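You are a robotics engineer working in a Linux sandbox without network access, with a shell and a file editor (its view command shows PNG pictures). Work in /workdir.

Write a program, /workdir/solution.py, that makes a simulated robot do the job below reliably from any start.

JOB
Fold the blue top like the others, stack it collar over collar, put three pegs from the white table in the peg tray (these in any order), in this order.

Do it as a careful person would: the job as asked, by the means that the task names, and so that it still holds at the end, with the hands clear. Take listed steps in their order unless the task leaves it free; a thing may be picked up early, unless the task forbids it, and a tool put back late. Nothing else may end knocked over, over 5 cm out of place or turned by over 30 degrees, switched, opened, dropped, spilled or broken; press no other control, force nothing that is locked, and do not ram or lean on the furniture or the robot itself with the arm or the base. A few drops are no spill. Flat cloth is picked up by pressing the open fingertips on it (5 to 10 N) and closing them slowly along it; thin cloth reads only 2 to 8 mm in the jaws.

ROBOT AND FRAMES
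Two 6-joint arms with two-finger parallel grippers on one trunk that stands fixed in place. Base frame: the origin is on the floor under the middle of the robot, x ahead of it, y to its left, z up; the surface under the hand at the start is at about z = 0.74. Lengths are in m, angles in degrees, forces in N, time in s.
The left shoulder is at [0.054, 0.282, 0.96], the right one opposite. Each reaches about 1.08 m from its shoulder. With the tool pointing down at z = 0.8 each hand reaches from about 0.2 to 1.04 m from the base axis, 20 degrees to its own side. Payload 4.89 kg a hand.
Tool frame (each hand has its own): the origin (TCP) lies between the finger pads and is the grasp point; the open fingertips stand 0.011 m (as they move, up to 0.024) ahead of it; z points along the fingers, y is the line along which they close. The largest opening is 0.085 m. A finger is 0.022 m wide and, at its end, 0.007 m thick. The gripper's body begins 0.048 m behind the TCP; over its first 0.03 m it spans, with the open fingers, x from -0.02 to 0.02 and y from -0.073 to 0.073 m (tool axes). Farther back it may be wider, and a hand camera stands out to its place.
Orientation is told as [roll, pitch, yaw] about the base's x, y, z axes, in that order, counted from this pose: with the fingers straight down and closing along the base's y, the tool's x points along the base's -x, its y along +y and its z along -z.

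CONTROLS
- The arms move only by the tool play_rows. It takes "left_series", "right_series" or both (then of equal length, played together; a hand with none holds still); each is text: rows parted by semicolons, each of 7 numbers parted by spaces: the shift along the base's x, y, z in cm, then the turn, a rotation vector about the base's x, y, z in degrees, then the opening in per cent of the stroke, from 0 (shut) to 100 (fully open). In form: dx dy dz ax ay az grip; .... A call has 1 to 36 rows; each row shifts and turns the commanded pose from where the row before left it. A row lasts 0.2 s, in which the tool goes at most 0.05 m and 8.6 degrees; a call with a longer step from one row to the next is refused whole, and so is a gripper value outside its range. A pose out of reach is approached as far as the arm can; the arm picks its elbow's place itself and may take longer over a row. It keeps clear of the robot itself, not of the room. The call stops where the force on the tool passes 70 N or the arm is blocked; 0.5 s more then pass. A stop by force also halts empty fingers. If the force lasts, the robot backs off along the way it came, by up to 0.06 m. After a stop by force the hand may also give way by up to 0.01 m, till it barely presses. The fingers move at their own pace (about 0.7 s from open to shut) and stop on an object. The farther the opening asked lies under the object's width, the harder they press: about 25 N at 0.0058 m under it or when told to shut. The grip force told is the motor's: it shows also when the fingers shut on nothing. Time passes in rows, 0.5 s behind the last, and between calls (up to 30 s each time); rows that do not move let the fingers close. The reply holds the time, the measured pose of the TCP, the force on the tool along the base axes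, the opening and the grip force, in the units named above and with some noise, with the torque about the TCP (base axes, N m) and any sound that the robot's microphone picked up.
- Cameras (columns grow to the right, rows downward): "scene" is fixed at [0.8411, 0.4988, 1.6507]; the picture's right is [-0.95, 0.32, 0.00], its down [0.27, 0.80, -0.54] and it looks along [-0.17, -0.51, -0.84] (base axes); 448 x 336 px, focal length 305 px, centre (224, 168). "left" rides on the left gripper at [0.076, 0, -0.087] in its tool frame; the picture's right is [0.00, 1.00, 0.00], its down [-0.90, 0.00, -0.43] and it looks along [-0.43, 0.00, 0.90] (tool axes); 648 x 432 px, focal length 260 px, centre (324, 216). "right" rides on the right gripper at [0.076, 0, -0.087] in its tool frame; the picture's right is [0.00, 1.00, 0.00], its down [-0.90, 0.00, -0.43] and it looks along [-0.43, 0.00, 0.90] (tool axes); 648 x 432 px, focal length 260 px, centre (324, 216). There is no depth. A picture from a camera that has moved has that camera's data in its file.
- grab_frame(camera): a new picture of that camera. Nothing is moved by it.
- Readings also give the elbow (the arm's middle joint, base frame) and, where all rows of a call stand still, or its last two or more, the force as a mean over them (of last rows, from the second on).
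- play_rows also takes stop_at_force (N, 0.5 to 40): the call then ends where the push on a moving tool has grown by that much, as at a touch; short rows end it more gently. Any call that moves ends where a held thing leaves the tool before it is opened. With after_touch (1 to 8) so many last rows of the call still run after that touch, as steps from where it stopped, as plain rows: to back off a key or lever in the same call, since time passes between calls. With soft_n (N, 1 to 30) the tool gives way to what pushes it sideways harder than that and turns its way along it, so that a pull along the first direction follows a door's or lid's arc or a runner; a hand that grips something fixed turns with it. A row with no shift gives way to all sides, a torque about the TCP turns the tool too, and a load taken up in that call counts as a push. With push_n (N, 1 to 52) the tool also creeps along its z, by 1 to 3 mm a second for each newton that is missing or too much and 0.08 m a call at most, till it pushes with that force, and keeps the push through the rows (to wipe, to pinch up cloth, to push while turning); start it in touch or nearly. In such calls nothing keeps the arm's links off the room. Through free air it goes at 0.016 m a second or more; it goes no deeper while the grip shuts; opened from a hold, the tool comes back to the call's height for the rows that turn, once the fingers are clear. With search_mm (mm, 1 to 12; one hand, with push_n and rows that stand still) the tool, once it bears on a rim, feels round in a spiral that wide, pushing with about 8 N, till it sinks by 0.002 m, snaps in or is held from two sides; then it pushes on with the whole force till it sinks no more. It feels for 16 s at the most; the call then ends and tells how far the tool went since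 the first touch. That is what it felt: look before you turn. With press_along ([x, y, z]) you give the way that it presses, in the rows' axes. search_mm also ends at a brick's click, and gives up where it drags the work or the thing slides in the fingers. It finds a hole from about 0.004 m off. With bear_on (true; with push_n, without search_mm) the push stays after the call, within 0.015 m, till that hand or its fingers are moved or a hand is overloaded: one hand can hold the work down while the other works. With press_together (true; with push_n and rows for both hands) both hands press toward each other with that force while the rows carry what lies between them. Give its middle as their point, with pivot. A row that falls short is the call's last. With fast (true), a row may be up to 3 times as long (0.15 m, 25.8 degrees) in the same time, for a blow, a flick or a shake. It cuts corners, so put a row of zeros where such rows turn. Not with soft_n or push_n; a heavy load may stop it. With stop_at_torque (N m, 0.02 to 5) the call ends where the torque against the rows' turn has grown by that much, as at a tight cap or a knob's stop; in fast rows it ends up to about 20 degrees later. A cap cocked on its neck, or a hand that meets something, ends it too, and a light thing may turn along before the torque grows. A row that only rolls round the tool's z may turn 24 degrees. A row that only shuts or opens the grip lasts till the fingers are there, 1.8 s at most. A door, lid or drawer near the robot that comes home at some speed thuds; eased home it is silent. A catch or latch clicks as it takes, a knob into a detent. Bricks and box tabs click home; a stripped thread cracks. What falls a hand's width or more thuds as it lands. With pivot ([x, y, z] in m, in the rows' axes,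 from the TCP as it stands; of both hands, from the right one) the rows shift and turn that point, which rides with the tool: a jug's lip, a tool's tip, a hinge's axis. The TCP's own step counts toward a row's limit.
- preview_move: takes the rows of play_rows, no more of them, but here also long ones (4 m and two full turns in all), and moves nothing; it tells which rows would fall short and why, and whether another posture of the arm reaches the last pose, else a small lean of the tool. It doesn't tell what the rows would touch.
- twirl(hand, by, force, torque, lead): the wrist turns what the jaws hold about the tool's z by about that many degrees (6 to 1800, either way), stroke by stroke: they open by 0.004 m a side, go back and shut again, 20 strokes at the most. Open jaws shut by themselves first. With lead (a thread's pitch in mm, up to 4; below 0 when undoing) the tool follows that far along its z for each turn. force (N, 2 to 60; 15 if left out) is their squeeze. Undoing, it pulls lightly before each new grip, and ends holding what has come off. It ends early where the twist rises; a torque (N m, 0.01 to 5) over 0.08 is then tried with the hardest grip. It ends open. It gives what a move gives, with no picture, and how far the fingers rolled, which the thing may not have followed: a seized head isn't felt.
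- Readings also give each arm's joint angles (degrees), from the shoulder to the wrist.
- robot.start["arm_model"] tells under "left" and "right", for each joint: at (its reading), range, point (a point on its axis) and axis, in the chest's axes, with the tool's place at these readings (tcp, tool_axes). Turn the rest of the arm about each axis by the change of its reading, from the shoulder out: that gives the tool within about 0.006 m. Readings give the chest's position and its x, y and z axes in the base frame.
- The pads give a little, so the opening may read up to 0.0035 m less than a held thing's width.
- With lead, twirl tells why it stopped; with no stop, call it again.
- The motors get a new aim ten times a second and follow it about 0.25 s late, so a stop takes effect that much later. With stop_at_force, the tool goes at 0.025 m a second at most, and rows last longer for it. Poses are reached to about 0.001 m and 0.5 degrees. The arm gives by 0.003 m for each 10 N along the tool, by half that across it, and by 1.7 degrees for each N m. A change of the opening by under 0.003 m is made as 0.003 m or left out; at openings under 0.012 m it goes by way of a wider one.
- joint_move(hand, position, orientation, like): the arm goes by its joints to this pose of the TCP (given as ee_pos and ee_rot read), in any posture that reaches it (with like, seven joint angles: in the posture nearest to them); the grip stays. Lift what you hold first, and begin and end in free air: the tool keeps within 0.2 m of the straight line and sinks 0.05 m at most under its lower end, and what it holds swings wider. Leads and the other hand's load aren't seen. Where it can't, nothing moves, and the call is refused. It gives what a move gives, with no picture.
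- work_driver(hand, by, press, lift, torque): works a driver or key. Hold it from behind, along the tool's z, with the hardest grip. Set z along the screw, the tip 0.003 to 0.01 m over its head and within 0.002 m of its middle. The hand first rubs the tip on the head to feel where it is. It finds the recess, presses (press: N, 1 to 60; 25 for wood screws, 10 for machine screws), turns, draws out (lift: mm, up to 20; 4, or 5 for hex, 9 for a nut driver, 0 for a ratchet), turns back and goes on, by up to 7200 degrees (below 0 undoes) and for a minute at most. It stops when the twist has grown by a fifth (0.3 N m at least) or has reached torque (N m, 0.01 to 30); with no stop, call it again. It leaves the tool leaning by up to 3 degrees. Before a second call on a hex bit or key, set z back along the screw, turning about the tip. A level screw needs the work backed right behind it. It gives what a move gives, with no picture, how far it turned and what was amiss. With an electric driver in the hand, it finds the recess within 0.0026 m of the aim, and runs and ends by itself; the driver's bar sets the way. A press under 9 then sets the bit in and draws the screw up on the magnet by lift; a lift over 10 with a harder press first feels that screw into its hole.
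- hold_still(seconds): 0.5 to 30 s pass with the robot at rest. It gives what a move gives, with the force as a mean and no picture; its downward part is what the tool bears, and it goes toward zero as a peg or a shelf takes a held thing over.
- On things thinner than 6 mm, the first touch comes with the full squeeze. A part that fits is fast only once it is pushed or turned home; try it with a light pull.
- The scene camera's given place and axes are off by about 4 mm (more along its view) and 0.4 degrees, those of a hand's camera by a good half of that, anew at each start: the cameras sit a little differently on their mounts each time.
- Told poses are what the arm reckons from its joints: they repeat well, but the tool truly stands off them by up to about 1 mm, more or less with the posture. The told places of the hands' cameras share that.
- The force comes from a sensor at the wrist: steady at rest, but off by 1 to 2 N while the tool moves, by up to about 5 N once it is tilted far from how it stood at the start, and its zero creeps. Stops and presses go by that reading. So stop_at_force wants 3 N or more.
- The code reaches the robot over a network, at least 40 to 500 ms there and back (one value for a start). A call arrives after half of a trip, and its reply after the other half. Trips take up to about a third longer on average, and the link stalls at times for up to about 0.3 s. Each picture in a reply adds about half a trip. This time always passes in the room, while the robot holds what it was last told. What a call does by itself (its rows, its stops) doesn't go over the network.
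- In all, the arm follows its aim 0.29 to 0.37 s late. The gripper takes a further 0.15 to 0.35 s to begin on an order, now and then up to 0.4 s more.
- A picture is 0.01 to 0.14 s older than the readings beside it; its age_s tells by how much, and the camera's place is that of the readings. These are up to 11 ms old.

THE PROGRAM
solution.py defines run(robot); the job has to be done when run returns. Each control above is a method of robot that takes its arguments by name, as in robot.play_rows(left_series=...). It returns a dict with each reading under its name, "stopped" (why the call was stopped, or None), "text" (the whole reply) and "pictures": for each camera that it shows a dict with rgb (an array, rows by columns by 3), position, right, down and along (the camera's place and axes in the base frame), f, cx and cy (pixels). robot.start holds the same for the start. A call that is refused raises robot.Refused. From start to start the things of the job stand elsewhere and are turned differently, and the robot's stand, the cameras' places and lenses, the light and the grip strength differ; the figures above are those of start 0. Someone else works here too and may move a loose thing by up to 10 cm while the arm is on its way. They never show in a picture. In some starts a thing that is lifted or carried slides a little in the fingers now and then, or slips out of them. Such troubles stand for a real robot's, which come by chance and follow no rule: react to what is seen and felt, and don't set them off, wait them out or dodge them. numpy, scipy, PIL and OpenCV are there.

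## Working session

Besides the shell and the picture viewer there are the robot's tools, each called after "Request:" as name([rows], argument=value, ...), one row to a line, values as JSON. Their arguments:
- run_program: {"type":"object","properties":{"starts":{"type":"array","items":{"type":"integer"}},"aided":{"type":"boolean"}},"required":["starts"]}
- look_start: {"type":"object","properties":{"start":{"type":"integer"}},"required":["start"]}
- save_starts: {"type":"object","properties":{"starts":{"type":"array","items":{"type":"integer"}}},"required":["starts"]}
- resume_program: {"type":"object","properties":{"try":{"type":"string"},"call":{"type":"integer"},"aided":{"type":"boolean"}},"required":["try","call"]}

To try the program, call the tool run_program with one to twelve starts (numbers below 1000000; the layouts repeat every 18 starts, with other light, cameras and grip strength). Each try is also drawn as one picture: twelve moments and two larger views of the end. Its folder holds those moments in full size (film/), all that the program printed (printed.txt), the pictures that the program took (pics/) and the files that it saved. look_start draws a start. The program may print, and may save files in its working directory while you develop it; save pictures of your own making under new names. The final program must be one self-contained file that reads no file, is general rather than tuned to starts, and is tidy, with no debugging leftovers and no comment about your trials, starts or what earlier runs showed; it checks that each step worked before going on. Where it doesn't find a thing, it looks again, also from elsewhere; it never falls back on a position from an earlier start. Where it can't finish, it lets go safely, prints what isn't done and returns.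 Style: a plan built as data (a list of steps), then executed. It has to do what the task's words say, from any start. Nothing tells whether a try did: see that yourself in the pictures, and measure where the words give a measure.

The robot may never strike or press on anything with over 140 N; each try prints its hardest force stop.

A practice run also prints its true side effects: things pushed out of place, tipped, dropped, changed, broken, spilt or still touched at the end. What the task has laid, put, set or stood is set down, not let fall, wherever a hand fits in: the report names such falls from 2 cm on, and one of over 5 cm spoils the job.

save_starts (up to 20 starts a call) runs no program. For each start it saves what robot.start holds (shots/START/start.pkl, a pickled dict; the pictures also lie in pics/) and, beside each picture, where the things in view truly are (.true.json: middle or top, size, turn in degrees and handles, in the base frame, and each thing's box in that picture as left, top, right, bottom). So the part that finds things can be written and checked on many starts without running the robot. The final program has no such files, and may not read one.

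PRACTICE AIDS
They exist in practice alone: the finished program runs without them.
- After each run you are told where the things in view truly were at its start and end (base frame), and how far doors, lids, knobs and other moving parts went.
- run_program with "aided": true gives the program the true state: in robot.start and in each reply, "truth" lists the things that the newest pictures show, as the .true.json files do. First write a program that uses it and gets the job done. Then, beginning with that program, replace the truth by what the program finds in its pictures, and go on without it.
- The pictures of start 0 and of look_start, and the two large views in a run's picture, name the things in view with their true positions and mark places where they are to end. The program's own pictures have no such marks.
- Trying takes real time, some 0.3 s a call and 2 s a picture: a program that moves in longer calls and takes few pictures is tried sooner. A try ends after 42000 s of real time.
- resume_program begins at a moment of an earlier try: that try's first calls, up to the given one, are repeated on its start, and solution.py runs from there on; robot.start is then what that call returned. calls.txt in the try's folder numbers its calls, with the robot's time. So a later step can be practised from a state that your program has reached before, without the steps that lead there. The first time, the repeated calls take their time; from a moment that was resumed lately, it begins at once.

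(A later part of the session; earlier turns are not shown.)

Request:
run_program(starts=[1,19,37,55,73,91,109,127,145,163,181,199], aided=true)

```text
start 1: the program ran to its end; ended at 122 s after 41 calls; force stops 0; side effects: none; picture: runs/009_start1/film.png
truly, at the start (base frame, m): blue pyjama top middle [0.548, 0.42, 0.771], its own corners (two of the hem, then the upper outer ends) [[0.503, 0.312, 0.746], [0.591, 0.413, 0.746], [0.559, 0.414, 0.75], [0.461, 0.372, 0.745]], the middle of its top edge [0.557, 0.488, 0.748], 21% lying open; peg middle [0.732, -0.132, 0.748], turned 78.0 degrees; peg middle [0.518, -0.043, 0.748], turned -86.0 degrees; peg middle [0.459, -0.184, 0.748], turned -156.0 degrees; folded pyjama top middle [0.72, -0.38, 0.771], turned -111.0 degrees; folded pyjama top middle [0.715, -0.385, 0.75], turned -113.0 degrees; wash basket middle [0.548, 0.42, 0.767], turned 4.0 degrees; peg tray middle [0.45, -0.461, 0.76], turned 56.0 degrees
truly, at the end (base frame, m): blue pyjama top middle [0.597, 0.045, 0.748], its own corners (two of the hem, then the upper outer ends) [[0.7, -0.162, 0.742], [0.435, -0.15, 0.753], [0.383, 0.161, 0.755], [0.845, 0.05, 0.746]], the middle of its top edge [0.648, 0.22, 0.742], 77% lying open; peg middle [0.433, -0.487, 0.752], turned -121.0 degrees; peg middle [0.448, -0.461, 0.752], turned -124.0 degrees

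start 19: the program ran to its end; ended at 137 s after 42 calls; force stops 0; side effects: none; picture: runs/009_start19/film.png
truly, at the start (base frame, m): blue pyjama top middle [0.548, 0.42, 0.771], its own corners (two of the hem, then the upper outer ends) [[0.503, 0.312, 0.746], [0.591, 0.413, 0.746], [0.559, 0.414, 0.75], [0.461, 0.372, 0.745]], the middle of its top edge [0.557, 0.488, 0.748], 21% lying open; peg middle [0.732, -0.132, 0.748], turned 78.0 degrees; pot top [0.45, -0.461, 0.744], turned 56.0 degrees; peg middle [0.518, -0.043, 0.748], turned -86.0 degrees; peg middle [0.459, -0.184, 0.748], turned -156.0 degrees; folded pyjama top middle [0.72, -0.38, 0.771], turned -111.0 degrees; folded pyjama top middle [0.715, -0.385, 0.75], turned -113.0 degrees; peg tray middle [0.45, -0.461, 0.76], turned 56.0 degrees; wash basket middle [0.548, 0.42, 0.767], turned 4.0 degrees
truly, at the end (base frame, m): blue pyjama top middle [0.608, 0.036, 0.748], its own corners (two of the hem, then the upper outer ends) [[0.708, -0.134, 0.757], [0.501, -0.145, 0.745], [0.374, 0.19, 0.76], [0.857, 0.025, 0.744]], the middle of its top edge [0.652, 0.22, 0.743], 72% lying open; peg middle [0.432, -0.485, 0.752], turned -121.0 degrees; pot top [0.45, -0.461, 0.744], turned 56.0 degrees; peg middle [0.45, -0.461, 0.752], turned -124.0 degrees; peg middle [0.74, -0.135, 0.748], turned 77.0 degrees

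start 37: the program ran to its end; ended at 140 s after 42 calls; force stops 0; side effects: none; picture: runs/009_start37/film.png
truly, at the start (base frame, m): blue pyjama top middle [0.548, 0.42, 0.771], its own corners (two of the hem, then the upper outer ends) [[0.503, 0.312, 0.746], [0.591, 0.413, 0.746], [0.559, 0.414, 0.75], [0.461, 0.372, 0.745]], the middle of its top edge [0.557, 0.488, 0.748], 21% lying open; peg middle [0.732, -0.132, 0.748], turned 78.0 degrees; pot top [0.45, -0.461, 0.744], turned 56.0 degrees; peg middle [0.518, -0.043, 0.748], turned -86.0 degrees; peg middle [0.459, -0.184, 0.748], turned -156.0 degrees; wash basket middle [0.548, 0.42, 0.767], turned 4.0 degrees; folded pyjama top middle [0.72, -0.38, 0.771], turned -111.0 degrees; folded pyjama top middle [0.715, -0.385, 0.75], turned -113.0 degrees; peg tray middle [0.45, -0.461, 0.76], turned 56.0 degrees
truly, at the end (base frame, m): blue pyjama top middle [0.561, 0.059, 0.748], its own corners (two of the hem, then the upper outer ends) [[0.668, -0.1, 0.742], [0.485, -0.129, 0.754], [0.327, 0.209, 0.749], [0.796, 0.033, 0.743]], the middle of its top edge [0.609, 0.237, 0.746], 70% lying open; peg middle [0.466, -0.437, 0.752], turned 58.0 degrees; pot top [0.45, -0.461, 0.744], turned 56.0 degrees; peg middle [0.432, -0.487, 0.752], turned -121.0 degrees; peg middle [0.449, -0.462, 0.752], turned -124.0 degrees

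start 55: the program ran to its end; ended at 129 s after 41 calls; force stops 0; side effects: none; picture: runs/009_start55/film.png
truly, at the start (base frame, m): blue pyjama top middle [0.548, 0.42, 0.771], its own corners (two of the hem, then the upper outer ends) [[0.503, 0.312, 0.746], [0.591, 0.413, 0.746], [0.559, 0.414, 0.75], [0.461, 0.372, 0.745]], the middle of its top edge [0.557, 0.488, 0.748], 21% lying open; peg middle [0.732, -0.132, 0.748], turned 78.0 degrees; pot top [0.45, -0.461, 0.744], turned 56.0 degrees; peg middle [0.518, -0.043, 0.748], turned -86.0 degrees; peg middle [0.459, -0.184, 0.748], turned -156.0 degrees; folded pyjama top middle [0.72, -0.38, 0.771], turned -111.0 degrees; folded pyjama top middle [0.715, -0.385, 0.75], turned -113.0 degrees; wash basket middle [0.548, 0.42, 0.767], turned 4.0 degrees; peg tray middle [0.45, -0.461, 0.76], turned 56.0 degrees
truly, at the end (base frame, m): blue pyjama top middle [0.574, 0.067, 0.748], its own corners (two of the hem, then the upper outer ends) [[0.729, -0.145, 0.742], [0.436, -0.135, 0.747], [0.329, 0.197, 0.747], [0.794, 0.062, 0.746]], the middle of its top edge [0.607, 0.245, 0.742], 76% lying open; peg middle [0.466, -0.437, 0.752], turned 57.0 degrees; pot top [0.45, -0.461, 0.744], turned 56.0 degrees; peg middle [0.432, -0.487, 0.752], turned -121.0 degrees; peg middle [0.449, -0.462, 0.752], turned -124.0 degrees

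start 73: the program ran to its end; ended at 139 s after 42 calls; force stops 0; side effects: none; picture: runs/009_start73/film.png
truly, at the start (base frame, m): blue pyjama top middle [0.548, 0.42, 0.771], its own corners (two of the hem, then the upper outer ends) [[0.503, 0.312, 0.746], [0.591, 0.413, 0.746], [0.559, 0.414, 0.75], [0.461, 0.372, 0.745]], the middle of its top edge [0.557, 0.488, 0.748], 21% lying open; peg middle [0.732, -0.132, 0.748], turned 78.0 degrees; pot top [0.45, -0.461, 0.744], turned 56.0 degrees; peg middle [0.518, -0.043, 0.748], turned -86.0 degrees; peg middle [0.459, -0.184, 0.748], turned -156.0 degrees; wash basket middle [0.548, 0.42, 0.767], turned 4.0 degrees; folded pyjama top middle [0.72, -0.38, 0.771], turned -111.0 degrees; folded pyjama top middle [0.715, -0.385, 0.75], turned -113.0 degrees; peg tray middle [0.45, -0.461, 0.76], turned 56.0 degrees
truly, at the end (base frame, m): blue pyjama top middle [0.616, 0.04, 0.746], its own corners (two of the hem, then the upper outer ends) [[0.743, -0.166, 0.742], [0.476, -0.155, 0.742], [0.375, 0.18, 0.761], [0.873, 0.06, 0.742]], the middle of its top edge [0.652, 0.236, 0.742], 81% lying open; peg middle [0.432, -0.486, 0.752], turned -122.0 degrees; pot top [0.45, -0.461, 0.744], turned 56.0 degrees; peg middle [0.449, -0.461, 0.752], turned -124.0 degrees; peg middle [0.737, -0.194, 0.748], turned 79.0 degrees

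start 91: the program ran to its end; ended at 141 s after 42 calls; force stops 0; side effects: none; picture: runs/009_start91/film.png
truly, at the start (base frame, m): blue pyjama top middle [0.548, 0.42, 0.771], its own corners (two of the hem, then the upper outer ends) [[0.503, 0.312, 0.746], [0.591, 0.413, 0.746], [0.559, 0.414, 0.75], [0.461, 0.372, 0.745]], the middle of its top edge [0.557, 0.488, 0.748], 21% lying open; peg middle [0.732, -0.132, 0.748], turned 78.0 degrees; pot top [0.45, -0.461, 0.744], turned 56.0 degrees; peg middle [0.518, -0.043, 0.748], turned -86.0 degrees; peg middle [0.459, -0.184, 0.748], turned -156.0 degrees; folded pyjama top middle [0.72, -0.38, 0.771], turned -111.0 degrees; folded pyjama top middle [0.715, -0.385, 0.75], turned -113.0 degrees; wash basket middle [0.548, 0.42, 0.767], turned 4.0 degrees; peg tray middle [0.45, -0.461, 0.76], turned 56.0 degrees
truly, at the end (base frame, m): blue pyjama top middle [0.559, 0.054, 0.749], its own corners (two of the hem, then the upper outer ends) [[0.601, -0.131, 0.742], [0.449, -0.138, 0.743], [0.341, 0.169, 0.75], [0.799, 0.063, 0.745]], the middle of its top edge [0.612, 0.2, 0.757], 63% lying open; peg middle [0.466, -0.437, 0.752], turned 58.0 degrees; pot top [0.45, -0.461, 0.744], turned 56.0 degrees; peg middle [0.449, -0.462, 0.752], turned -123.0 degrees; peg middle [0.396, 0.017, 0.748], turned -76.0 degrees

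start 109: the program ran to its end; ended at 134 s after 41 calls; force stops 0; side effects: none; picture: runs/009_start109/film.png
truly, at the start (base frame, m): blue pyjama top middle [0.548, 0.42, 0.771], its own corners (two of the hem, then the upper outer ends) [[0.503, 0.312, 0.746], [0.591, 0.413, 0.746], [0.559, 0.414, 0.75], [0.461, 0.372, 0.745]], the middle of its top edge [0.557, 0.488, 0.748], 21% lying open; peg middle [0.732, -0.132, 0.748], turned 78.0 degrees; pot top [0.45, -0.461, 0.744], turned 56.0 degrees; peg middle [0.518, -0.043, 0.748], turned -86.0 degrees; peg middle [0.459, -0.184, 0.748], turned -156.0 degrees; folded pyjama top middle [0.72, -0.38, 0.771], turned -111.0 degrees; folded pyjama top middle [0.715, -0.385, 0.75], turned -113.0 degrees; peg tray middle [0.45, -0.461, 0.76], turned 56.0 degrees; wash basket middle [0.548, 0.42, 0.767], turned 4.0 degrees
truly, at the end (base frame, m): blue pyjama top middle [0.62, 0.045, 0.747], its own corners (two of the hem, then the upper outer ends) [[0.709, -0.171, 0.742], [0.462, -0.153, 0.742], [0.374, 0.173, 0.758], [0.873, 0.072, 0.741]], the middle of its top edge [0.647, 0.242, 0.742], 78% lying open; peg middle [0.467, -0.436, 0.752], turned 59.0 degrees; pot top [0.45, -0.461, 0.744], turned 56.0 degrees; peg middle [0.432, -0.486, 0.752], turned -124.0 degrees; peg middle [0.449, -0.46, 0.752], turned -124.0 degrees

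start 127: the program ran to its end; ended at 128 s after 42 calls; force stops 0; side effects: none; picture: runs/009_start127/film.png
truly, at the start (base frame, m): blue pyjama top middle [0.548, 0.42, 0.771], its own corners (two of the hem, then the upper outer ends) [[0.503, 0.312, 0.746], [0.591, 0.413, 0.746], [0.559, 0.414, 0.75], [0.461, 0.372, 0.745]], the middle of its top edge [0.557, 0.488, 0.748], 21% lying open; peg middle [0.732, -0.132, 0.748], turned 78.0 degrees; peg middle [0.518, -0.043, 0.748], turned -86.0 degrees; peg middle [0.459, -0.184, 0.748], turned -156.0 degrees; folded pyjama top middle [0.72, -0.38, 0.771], turned -111.0 degrees; folded pyjama top middle [0.715, -0.385, 0.75], turned -113.0 degrees; wash basket middle [0.548, 0.42, 0.767], turned 4.0 degrees; peg tray middle [0.45, -0.461, 0.76], turned 56.0 degrees
truly, at the end (base frame, m): blue pyjama top middle [0.612, 0.046, 0.747], its own corners (two of the hem, then the upper outer ends) [[0.708, -0.196, 0.742], [0.46, -0.151, 0.741], [0.378, 0.181, 0.76], [0.861, 0.065, 0.741]], the middle of its top edge [0.65, 0.244, 0.742], 80% lying open; pot top [0.45, -0.461, 0.744], turned 56.0 degrees; peg middle [0.432, -0.486, 0.752], turned -121.0 degrees; peg middle [0.448, -0.461, 0.752], turned -124.0 degrees
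failed 7

start 145: the program ran to its end; ended at 142 s after 42 calls; force stops 0; side effects: none; picture: runs/009_start145/film.png
truly, at the start (base frame, m): blue pyjama top middle [0.548, 0.42, 0.771], its own corners (two of the hem, then the upper outer ends) [[0.503, 0.312, 0.746], [0.591, 0.413, 0.746], [0.559, 0.414, 0.75], [0.461, 0.372, 0.745]], the middle of its top edge [0.557, 0.488, 0.748], 21% lying open; peg middle [0.732, -0.132, 0.748], turned 78.0 degrees; pot top [0.45, -0.461, 0.744], turned 56.0 degrees; peg middle [0.518, -0.043, 0.748], turned -86.0 degrees; peg middle [0.459, -0.184, 0.748], turned -156.0 degrees; folded pyjama top middle [0.72, -0.38, 0.771], turned -111.0 degrees; folded pyjama top middle [0.715, -0.385, 0.75], turned -113.0 degrees; wash basket middle [0.548, 0.42, 0.767], turned 4.0 degrees; peg tray middle [0.45, -0.461, 0.76], turned 56.0 degrees
truly, at the end (base frame, m): blue pyjama top middle [0.562, 0.067, 0.747], its own corners (two of the hem, then the upper outer ends) [[0.694, -0.139, 0.742], [0.429, -0.144, 0.757], [0.328, 0.2, 0.742], [0.788, 0.075, 0.741]], the middle of its top edge [0.6, 0.253, 0.742], 81% lying open

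start 163: the program ran to its end; ended at 130 s after 41 calls; force stops 0; side effects: none; picture: runs/009_start163/film.png
truly, at the start (base frame, m): blue pyjama top middle [0.548, 0.42, 0.771], its own corners (two of the hem, then the upper outer ends) [[0.503, 0.312, 0.746], [0.591, 0.413, 0.746], [0.559, 0.414, 0.75], [0.461, 0.372, 0.745]], the middle of its top edge [0.557, 0.488, 0.748], 21% lying open; peg middle [0.732, -0.132, 0.748], turned 78.0 degrees; pot top [0.45, -0.461, 0.744], turned 56.0 degrees; peg middle [0.518, -0.043, 0.748], turned -86.0 degrees; peg middle [0.459, -0.184, 0.748], turned -156.0 degrees; wash basket middle [0.548, 0.42, 0.767], turned 4.0 degrees; folded pyjama top middle [0.72, -0.38, 0.771], turned -111.0 degrees; folded pyjama top middle [0.715, -0.385, 0.75], turned -113.0 degrees; peg tray middle [0.45, -0.461, 0.76], turned 56.0 degrees
truly, at the end (base frame, m): blue pyjama top middle [0.688, 0.049, 0.748], its own corners (two of the hem, then the upper outer ends) [[0.533, -0.176, 0.752], [0.834, -0.169, 0.742], [0.916, 0.16, 0.749], [0.433, 0.115, 0.749]], the middle of its top edge [0.687, 0.151, 0.741], 74% lying open; peg middle [0.465, -0.44, 0.752], turned 55.0 degrees; pot top [0.45, -0.461, 0.744], turned 56.0 degrees; peg middle [0.433, -0.482, 0.752], turned -123.0 degrees; peg middle [0.365, -0.13, 0.748], turned -173.0 degrees

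start 181: the program ran to its end; ended at 146 s after 42 calls; force stops 0; side effects: none; picture: runs/009_start181/film.png
truly, at the start (base frame, m): blue pyjama top middle [0.548, 0.42, 0.771], its own corners (two of the hem, then the upper outer ends) [[0.503, 0.312, 0.746], [0.591, 0.413, 0.746], [0.559, 0.414, 0.75], [0.461, 0.372, 0.745]], the middle of its top edge [0.557, 0.488, 0.748], 21% lying open; peg middle [0.732, -0.132, 0.748], turned 78.0 degrees; pot top [0.45, -0.461, 0.744], turned 56.0 degrees; peg middle [0.518, -0.043, 0.748], turned -86.0 degrees; peg middle [0.459, -0.184, 0.748], turned -156.0 degrees; folded pyjama top middle [0.72, -0.38, 0.771], turned -111.0 degrees; folded pyjama top middle [0.715, -0.385, 0.75], turned -113.0 degrees; wash basket middle [0.548, 0.42, 0.767], turned 4.0 degrees; peg tray middle [0.45, -0.461, 0.76], turned 56.0 degrees
truly, at the end (base frame, m): blue pyjama top middle [0.694, 0.041, 0.747], its own corners (two of the hem, then the upper outer ends) [[0.565, -0.212, 0.745], [0.836, -0.168, 0.742], [0.921, 0.176, 0.75], [0.423, 0.117, 0.749]], the middle of its top edge [0.69, 0.166, 0.742], 76% lying open; peg middle [0.466, -0.437, 0.752], turned 57.0 degrees; pot top [0.45, -0.461, 0.744], turned 56.0 degrees; peg middle [0.432, -0.487, 0.752], turned -121.0 degrees; peg middle [0.45, -0.463, 0.752], turned -123.0 degrees

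start 199: the program ran to its end; ended at 154 s after 41 calls; force stops 0; side effects: none; picture: runs/009_start199/film.png
truly, at the start (base frame, m): blue pyjama top middle [0.548, 0.42, 0.771], its own corners (two of the hem, then the upper outer ends) [[0.503, 0.312, 0.746], [0.591, 0.413, 0.746], [0.559, 0.414, 0.75], [0.461, 0.372, 0.745]], the middle of its top edge [0.557, 0.488, 0.748], 21% lying open; peg middle [0.732, -0.132, 0.748], turned 78.0 degrees; pot top [0.45, -0.461, 0.744], turned 56.0 degrees; peg middle [0.518, -0.043, 0.748], turned -86.0 degrees; peg middle [0.459, -0.184, 0.748], turned -156.0 degrees; wash basket middle [0.548, 0.42, 0.767], turned 4.0 degrees; folded pyjama top middle [0.72, -0.38, 0.771], turned -111.0 degrees; folded pyjama top middle [0.715, -0.385, 0.75], turned -113.0 degrees; peg tray middle [0.45, -0.461, 0.76], turned 56.0 degrees
truly, at the end (base frame, m): blue pyjama top middle [0.706, 0.014, 0.746], its own corners (two of the hem, then the upper outer ends) [[0.678, -0.209, 0.742], [0.864, -0.183, 0.742], [0.921, 0.168, 0.746], [0.435, 0.038, 0.75]], the middle of its top edge [0.648, 0.215, 0.742], 84% lying open; peg middle [0.466, -0.437, 0.752], turned 58.0 degrees; pot top [0.45, -0.461, 0.744], turned 56.0 degrees; peg middle [0.433, -0.487, 0.752], turned -121.0 degrees; peg middle [0.447, -0.46, 0.752], turned -124.0 degrees
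```

```bash
cd /workdir; ls; ls runs | tail -30; wc -l dev/*.py; cat dev/core.py
```

```text
dev
pics
runs
shots
solution.py
start0
003_start1
004_start1
004_start16
004_start5
006_start1
006_start109
006_start127
006_start145
006_start163
006_start181
006_start19
006_start199
006_start37
006_start55
006_start73
006_start91
007_start19
008_start37
009_start1
009_start109
009_start127
009_start145
009_start163
009_start181
009_start19
009_start199
009_start37
009_start55
009_start73
009_start91
  120 dev/base.py
  330 dev/core.py
   18 dev/e1.py
   30 dev/e2.py
  108 dev/e3.py
  163 dev/e4.py
   56 dev/mock.py
   14 dev/sheet.py
   20 dev/tops.py
   16 dev/viz.py
  875 total
import math
from dataclasses import dataclass

import cv2
import numpy as np
from scipy import ndimage
from scipy.optimize import minimize
from scipy.spatial.transform import Rotation

HANDS = ('left', 'right')
SIDE = {'left': 1.0, 'right': -1.0}
TABLE = 0.74            # height of the table top
STROKE = 0.085          # largest opening of the jaws
TIP = 0.024             # shut fingertips ahead of the TCP
DOWN = np.diag([-1.0, 1.0, -1.0])
X, Y = np.array([1.0, 0.0]), np.array([0.0, 1.0])


def unit(v):
    v = np.asarray(v, float)
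    return v / np.linalg.norm(v)


def angle(v):
    return math.degrees(math.atan2(v[1], v[0]))


def direction(degrees):
    return np.array([math.cos(math.radians(degrees)), math.sin(math.radians(degrees))])


def normal(v):
    """v turned a quarter turn anticlockwise."""
    return np.array([-v[1], v[0]])


def wrap(degrees, period=360):
    return (degrees + period / 2) % period - period / 2


def other(hand):
    return 'right' if hand == 'left' else 'left'


def rotation(yaw, lean):
    """Tool axes for a yaw and a lean (the level way the fingers point, times degrees)."""
    swing = Rotation.from_rotvec([lean[1], -lean[0], 0], degrees=True)
    return (swing * Rotation.from_euler('z', yaw, degrees=True)).as_matrix() @ DOWN


def heading(hand, p):
    """Way of the arm's plane when its wrist stands over p."""
    d = np.array([p[0] - 0.06, p[1] - 0.42 * SIDE[hand]])
    return angle(d) + SIDE[hand] * math.degrees(math.asin(min(1.0, 0.134 / np.linalg.norm(d))))


def span(hand, tip, lean):
    """Shoulder-to-wrist distance that a fingertip place and lean need (0.817 when stretched)."""
    z = rotation(0, lean)[:, 2]
    wrist = np.asarray(tip) - (0.242 + TIP) * z
    ahead = direction(heading(hand, wrist))
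    joint = wrist - 0.1 * unit(np.cross(z, np.append(normal(ahead), 0)))
    return math.hypot((joint[:2] - [0.06, 0.42 * SIDE[hand]]) @ ahead, joint[2] - 0.96)


def lean_to_reach(hand, tip, lean, way=None, most=88):
    """The given lean, increased along way (by default outward) until the arm reaches tip."""
    way = direction(heading(hand, tip)) if way is None else way
    lean = np.asarray(lean, float)
    while span(hand, tip, lean) > 0.797 and np.linalg.norm(lean + way) < most:
        lean = lean + way
    return lean


def fingertip_lead(opening):
    """How far the fingertips stand ahead of the TCP."""
    return 0.011 + 0.93 * (math.sqrt(0.0571 ** 2 - (opening / 2 - 0.005) ** 2) - 0.043)


def jaw_yaw(across, near):
    """Of the two yaws that close the jaws along across, the one nearer to near."""
    return near + wrap(angle(across) - 90 - near, 180)


@dataclass
class To:
    """A waypoint of the shut fingertips; what is left out stays as it was."""
    xy: object = None
    z: float = None
    yaw: float = None
    lean: object = None
    jaws: float = None
    rows: int = 1
    step: float = 0.047


class Arms:
    """Turns waypoints into rows and keeps the newest readings."""

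    def __init__(self, robot):
        self.robot = robot
        self.reading = dict(robot.start)
        self.aim = {h: self.measured(h, self.width(h)) for h in HANDS}
        self.lean = {h: (0.0, 0.0) for h in HANDS}

    def width(self, hand):
        return self.reading[hand + '_grip_width']

    def force(self, hand):
        return np.array(self.reading[hand + '_force'], float)

    def xy(self, hand):
        return self.aim[hand][:2].copy()

    def z(self, hand):
        return self.aim[hand][2]

    def yaw(self, hand):
        return self.aim[hand][3]

    def measured(self, hand, jaws):
        """Pose from the readings: fingertips x, y, z, yaw, lean x, lean y, opening."""
        turn = Rotation.from_euler('xyz', self.reading[hand + '_ee_rot'], degrees=True).as_matrix()
        z = -turn[:, 2]
        tip = np.array(self.reading[hand + '_ee_pos']) + TIP * z
        lean = z[:2] / max(np.linalg.norm(z[:2]), 1e-9) * math.degrees(math.acos(np.clip(-z[2], -1, 1)))
        spin = (rotation(0, lean) @ DOWN).T @ turn
        ahead = heading(hand, tip)
        return np.array([*tip, ahead + wrap(angle(spin[:, 0]) - ahead), *lean, jaws])

    def resolve(self, hand, before, to):
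        pose = before.copy()
        for index, value in ((slice(0, 2), to.xy), (2, to.z), (3, to.yaw), (6, to.jaws)):
            if value is not None:
                pose[index] = value
        if to.lean is not None:
            self.lean[hand] = to.lean
        pose[4:6] = lean_to_reach(hand, pose[:3], self.lean[hand])
        return pose

    @staticmethod
    def row(a, b):
        ra, rb = rotation(a[3], a[4:6]), rotation(b[3], b[4:6])
        shift = b[:3] - a[:3] - TIP * (rb[:, 2] - ra[:, 2])
        turn = Rotation.from_matrix(rb @ ra.T).as_rotvec(degrees=True)
        return np.array([*shift * 100, *turn, np.clip(b[6] / STROKE * 100, 0, 100)])

    def move(self, ways, **options):
        """Plays {hand: [To, ...]}, the hands in step. Returns why it stopped early, or None."""
        poses = {h: [self.aim[h]] for h in ways}
        for i in range(max(map(len, ways.values()))):
            tos = {h: w[i] if i < len(w) else To() for h, w in ways.items()}
            ends = {h: (poses[h][-1], self.resolve(h, poses[h][-1], tos[h])) for h in ways}
            count = max(t.rows for t in tos.values())
            for h, (a, b) in ends.items():
                parts = np.linspace(a, b, 7)
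                rows = np.array([self.row(p, q) for p, q in zip(parts, parts[1:])]) * 6
                count = max(count, math.ceil(np.linalg.norm(rows[:, :3], axis=1).max() / 100 / tos[h].step),
                            math.ceil(np.linalg.norm(rows[:, 3:6], axis=1).max() / 8.3))
            for h, (a, b) in ends.items():
                poses[h] += list(np.linspace(a, b, count + 1)[1:])
        total = len(next(iter(poses.values()))) - 1
        for first in range(0, total, 36):
            parts = {h: p[first:first + 37] for h, p in poses.items()}
            series = {h + '_series': '; '.join(' '.join('%.4f' % v for v in self.row(a, b)) for a, b in zip(p, p[1:]))
                      for h, p in parts.items()}
            reply = self.robot.play_rows(**series, **options)
            self.reading.update(reply)
            stopped = reply['stopped']
            for h, p in parts.items():
                now = self.measured(h, p[-1][6])
                off = self.row(now, p[-1])
                astray = np.linalg.norm(off[:3]) > 1.2 or np.linalg.norm(off[3:6]) > 4
                self.aim[h] = now if reply['stopped'] or astray else p[-1]
                if astray and not stopped:
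                    stopped = 'the %s hand fell short' % h
            if stopped:
                return stopped
        return None

    def picture(self, camera):
        reply = self.robot.grab_frame(camera=camera)
        self.reading.update(reply)
        return reply['pictures'][camera]


def project(picture, points):
    """Column and row at which points of the base frame show."""
    d = points - picture['position']
    depth = np.maximum(d @ picture['along'], 1e-3)
    return np.stack([picture['cx'] - 0.5 + picture['f'] * (d @ picture['right']) / depth,
                     picture['cy'] - 0.5 + picture['f'] * (d @ picture['down']) / depth], -1).astype('f4')


# Half of the open gripper as a hand's camera sees it, in focal lengths from the picture's centre.
GRIPPER = np.array([(-2.0, 1.2), (-1.25, 0.66), (-0.96, 0.44), (-0.68, 0.42), (-0.49, 0.16), (-0.42, 0.125),
                    (-0.305, 0.14), (-0.305, 0.29), (-0.41, 0.52), (-0.42, 0.66)])


def unhidden(picture):
    """Pixels of a hand's picture that its open gripper leaves free."""
    outline = np.vstack([GRIPPER, GRIPPER[::-1] * [-1, 1]]) * picture['f'] + [picture['cx'], picture['cy']]
    return cv2.fillPoly(np.ones(picture['rgb'].shape[:2], 'f4'), [outline.astype('i4')], 0)


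CELL = 0.002
GRID = np.stack(np.meshgrid(np.arange(0.1, 1.45, CELL), np.arange(-1.0, 1.4, CELL), indexing='ij'), -1)


def top_view(picture, z):
    """The picture laid on the level plane at height z, and where it is in view."""
    pixels = project(picture, np.dstack([GRID, np.full(GRID.shape[:2], z)]))
    rgb = cv2.GaussianBlur(picture['rgb'].astype('f4'), (0, 0), 0.7)
    seen = cv2.remap(unhidden(picture), pixels, None, cv2.INTER_LINEAR) > 0.99
    return cv2.remap(rgb, pixels, None, cv2.INTER_LINEAR), seen


def cell(p):
    return ((np.asarray(p) - GRID[0, 0]) / CELL).T


class Cloth:
    """Silhouette of the blue top on a level plane, from one or more pictures."""

    def __init__(self, pictures, z=TABLE + 0.005):
        total, weight = np.zeros(GRID.shape[:2]), np.zeros(GRID.shape[:2])
        for picture in pictures:
            rgb, seen = top_view(picture, z)
            tint = (rgb[..., 2] - rgb[..., 0]) / (rgb[..., 2] + rgb[..., 0] + 20)
            blue = seen & (tint > 0.2)
            near = seen & ~blue & ndimage.binary_dilation(blue, iterations=15)
            if blue.sum() < 100:
                continue
            low, high = np.median(tint[near]), np.median(tint[blue])
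            trust = seen / (0.1 ** 2 + ((GRID - picture['position'][:2]) ** 2).sum(-1)) ** 2
            total += trust * np.clip((tint - low) / (high - low), -2, 1)
            weight += trust
        self.seen = weight > 0
        level = total / np.maximum(weight, 1e-9)
        labels, count = ndimage.label(level > 0.4)
        sizes = np.bincount(labels.ravel(), minlength=2)[1:]
        self.mask = ndimage.binary_fill_holes(labels == 1 + np.argmax(sizes))
        self.area = self.mask.sum() * CELL ** 2
        self.moon = GRID[self.mask & (level < -0.4)]
        self.points = GRID[self.mask]
        rims = cv2.findContours(self.mask.astype('u1'), cv2.RETR_EXTERNAL, cv2.CHAIN_APPROX_NONE)[0]
        self.rim = rims[0][:, 0, ::-1] * CELL + GRID[0, 0] if rims else np.zeros((0, 2))
        self.depth = (ndimage.distance_transform_edt(self.mask) - ndimage.distance_transform_edt(~self.mask)) * CELL

    def inside(self, points):
        """Distance from the outline, positive on the cloth."""
        return ndimage.map_coordinates(self.depth, cell(points), order=1, mode='nearest')

    def extreme(self, way, near=None, radius=0.05):
        """The point of the outline that stands out farthest along way."""
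        rim = self.rim if near is None else self.rim[np.linalg.norm(self.rim - near, axis=1) < radius]
        if len(rim) == 0:
            return None
        score = rim @ unit(way)
        best = rim[score > score.max() - 0.003]
        return best[np.argmin(np.linalg.norm(best - best.mean(0), axis=1))]

    def fit(self, outline, turns):
        """Best place for a part of the pattern's outline (the cloth lies to its left): (frame, share that fits)."""
        ends = np.asarray(outline, float)
        points = np.vstack([np.linspace(a, b, max(2, int(np.linalg.norm(b - a) / 0.008)), endpoint=False)
                            for a, b in zip(ends, ends[1:])])
        inward = np.array([unit(normal(d)) for d in np.gradient(points, axis=0)]) * 0.008
        probes = np.vstack([points + inward, points - inward])
        wanted = np.repeat([0.008, -0.008], len(points))
        middle = points.mean(0)

        def misses(turn, places):
            placed = Frame((0, 0), turn).at(*(probes - middle).T)
            spots = (places[:, None] + placed).reshape(-1, 2)
            return np.abs(self.inside(spots).reshape(len(places), -1) - wanted)

        def cost(turn, places):
            return np.minimum(misses(turn, places), 0.025).mean(1)

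        low, high = self.rim.min(0), self.rim.max(0)
        places = np.mgrid[low[0]:high[0]:0.016, low[1]:high[1]:0.016].reshape(2, -1).T
        coarse = []
        for turn in turns:
            costs = cost(turn, places)
            coarse.append((costs.min(), turn, *places[costs.argmin()]))
        fits = [minimize(lambda q: cost(q[0] * 300, q[None, 1:])[0], [turn / 300, x, y], method='Powell',
                         options={'direc': np.eye(3) * 0.004, 'xtol': 0.02}) for _, turn, x, y in sorted(coarse)[:3]]
        best = min(fits, key=lambda f: f.fun).x
        turn = best[0] * 300
        share = (misses(turn, best[None, 1:]) < 0.012).mean()
        return Frame(best[1:] - Frame((0, 0), turn).at(*middle), turn), share

    def box(self, along):
        """Frame of the smallest rectangle round the cloth, its first axis nearest to along, and its size."""
        corners = cv2.boxPoints(cv2.minAreaRect(self.rim.astype('f4')))
        turn = angle(along) + wrap(angle(corners[1] - corners[0]) - angle(along), 90)
        local = Frame((0, 0), turn).local(self.points)
        low, high = np.percentile(local, [1, 99], axis=0)
        return Frame(Frame((0, 0), turn).at(*(low + high) / 2), turn), (high - low) / 0.98


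class Frame:
    """A place and a turn on the table: u is its first axis, v lies to the left of it."""

    def __init__(self, origin, turn):
        self.origin, self.turn = np.asarray(origin, float), turn
        self.u = direction(turn)
        self.v = normal(self.u)

    def at(self, a, b):
        return self.origin + np.multiply.outer(a, self.u) + np.multiply.outer(b, self.v)

    def local(self, points):
        return (np.asarray(points) - self.origin) @ np.array([self.u, self.v]).T


# Half of the top's outline: distance below the collar's tips, distance from the middle.
NECK, SHOULDER, CUFF_TOP, CUFF_LOW = (0.0, 0.056), (0.049, 0.153), (0.13, 0.272), (0.212, 0.2)
ARMPIT, HEM = (0.199, 0.173), (0.478, 0.17)
HALF = np.array([(0.478, 0.0), HEM, ARMPIT, CUFF_LOW, CUFF_TOP, (0.082, 0.215), SHOULDER, (0.016, 0.072), NECK, (0.014, 0.0)])


def half(side, points=HALF):
    """Those points on the given side of the pattern, ordered anticlockwise."""
    return (np.asarray(points) * [1, side])[::int(side)]


WHOLE = np.vstack([half(1), half(-1)[1:]])
FLANK = np.vstack([[(0.36, 0.171)], HALF[2:]])
```

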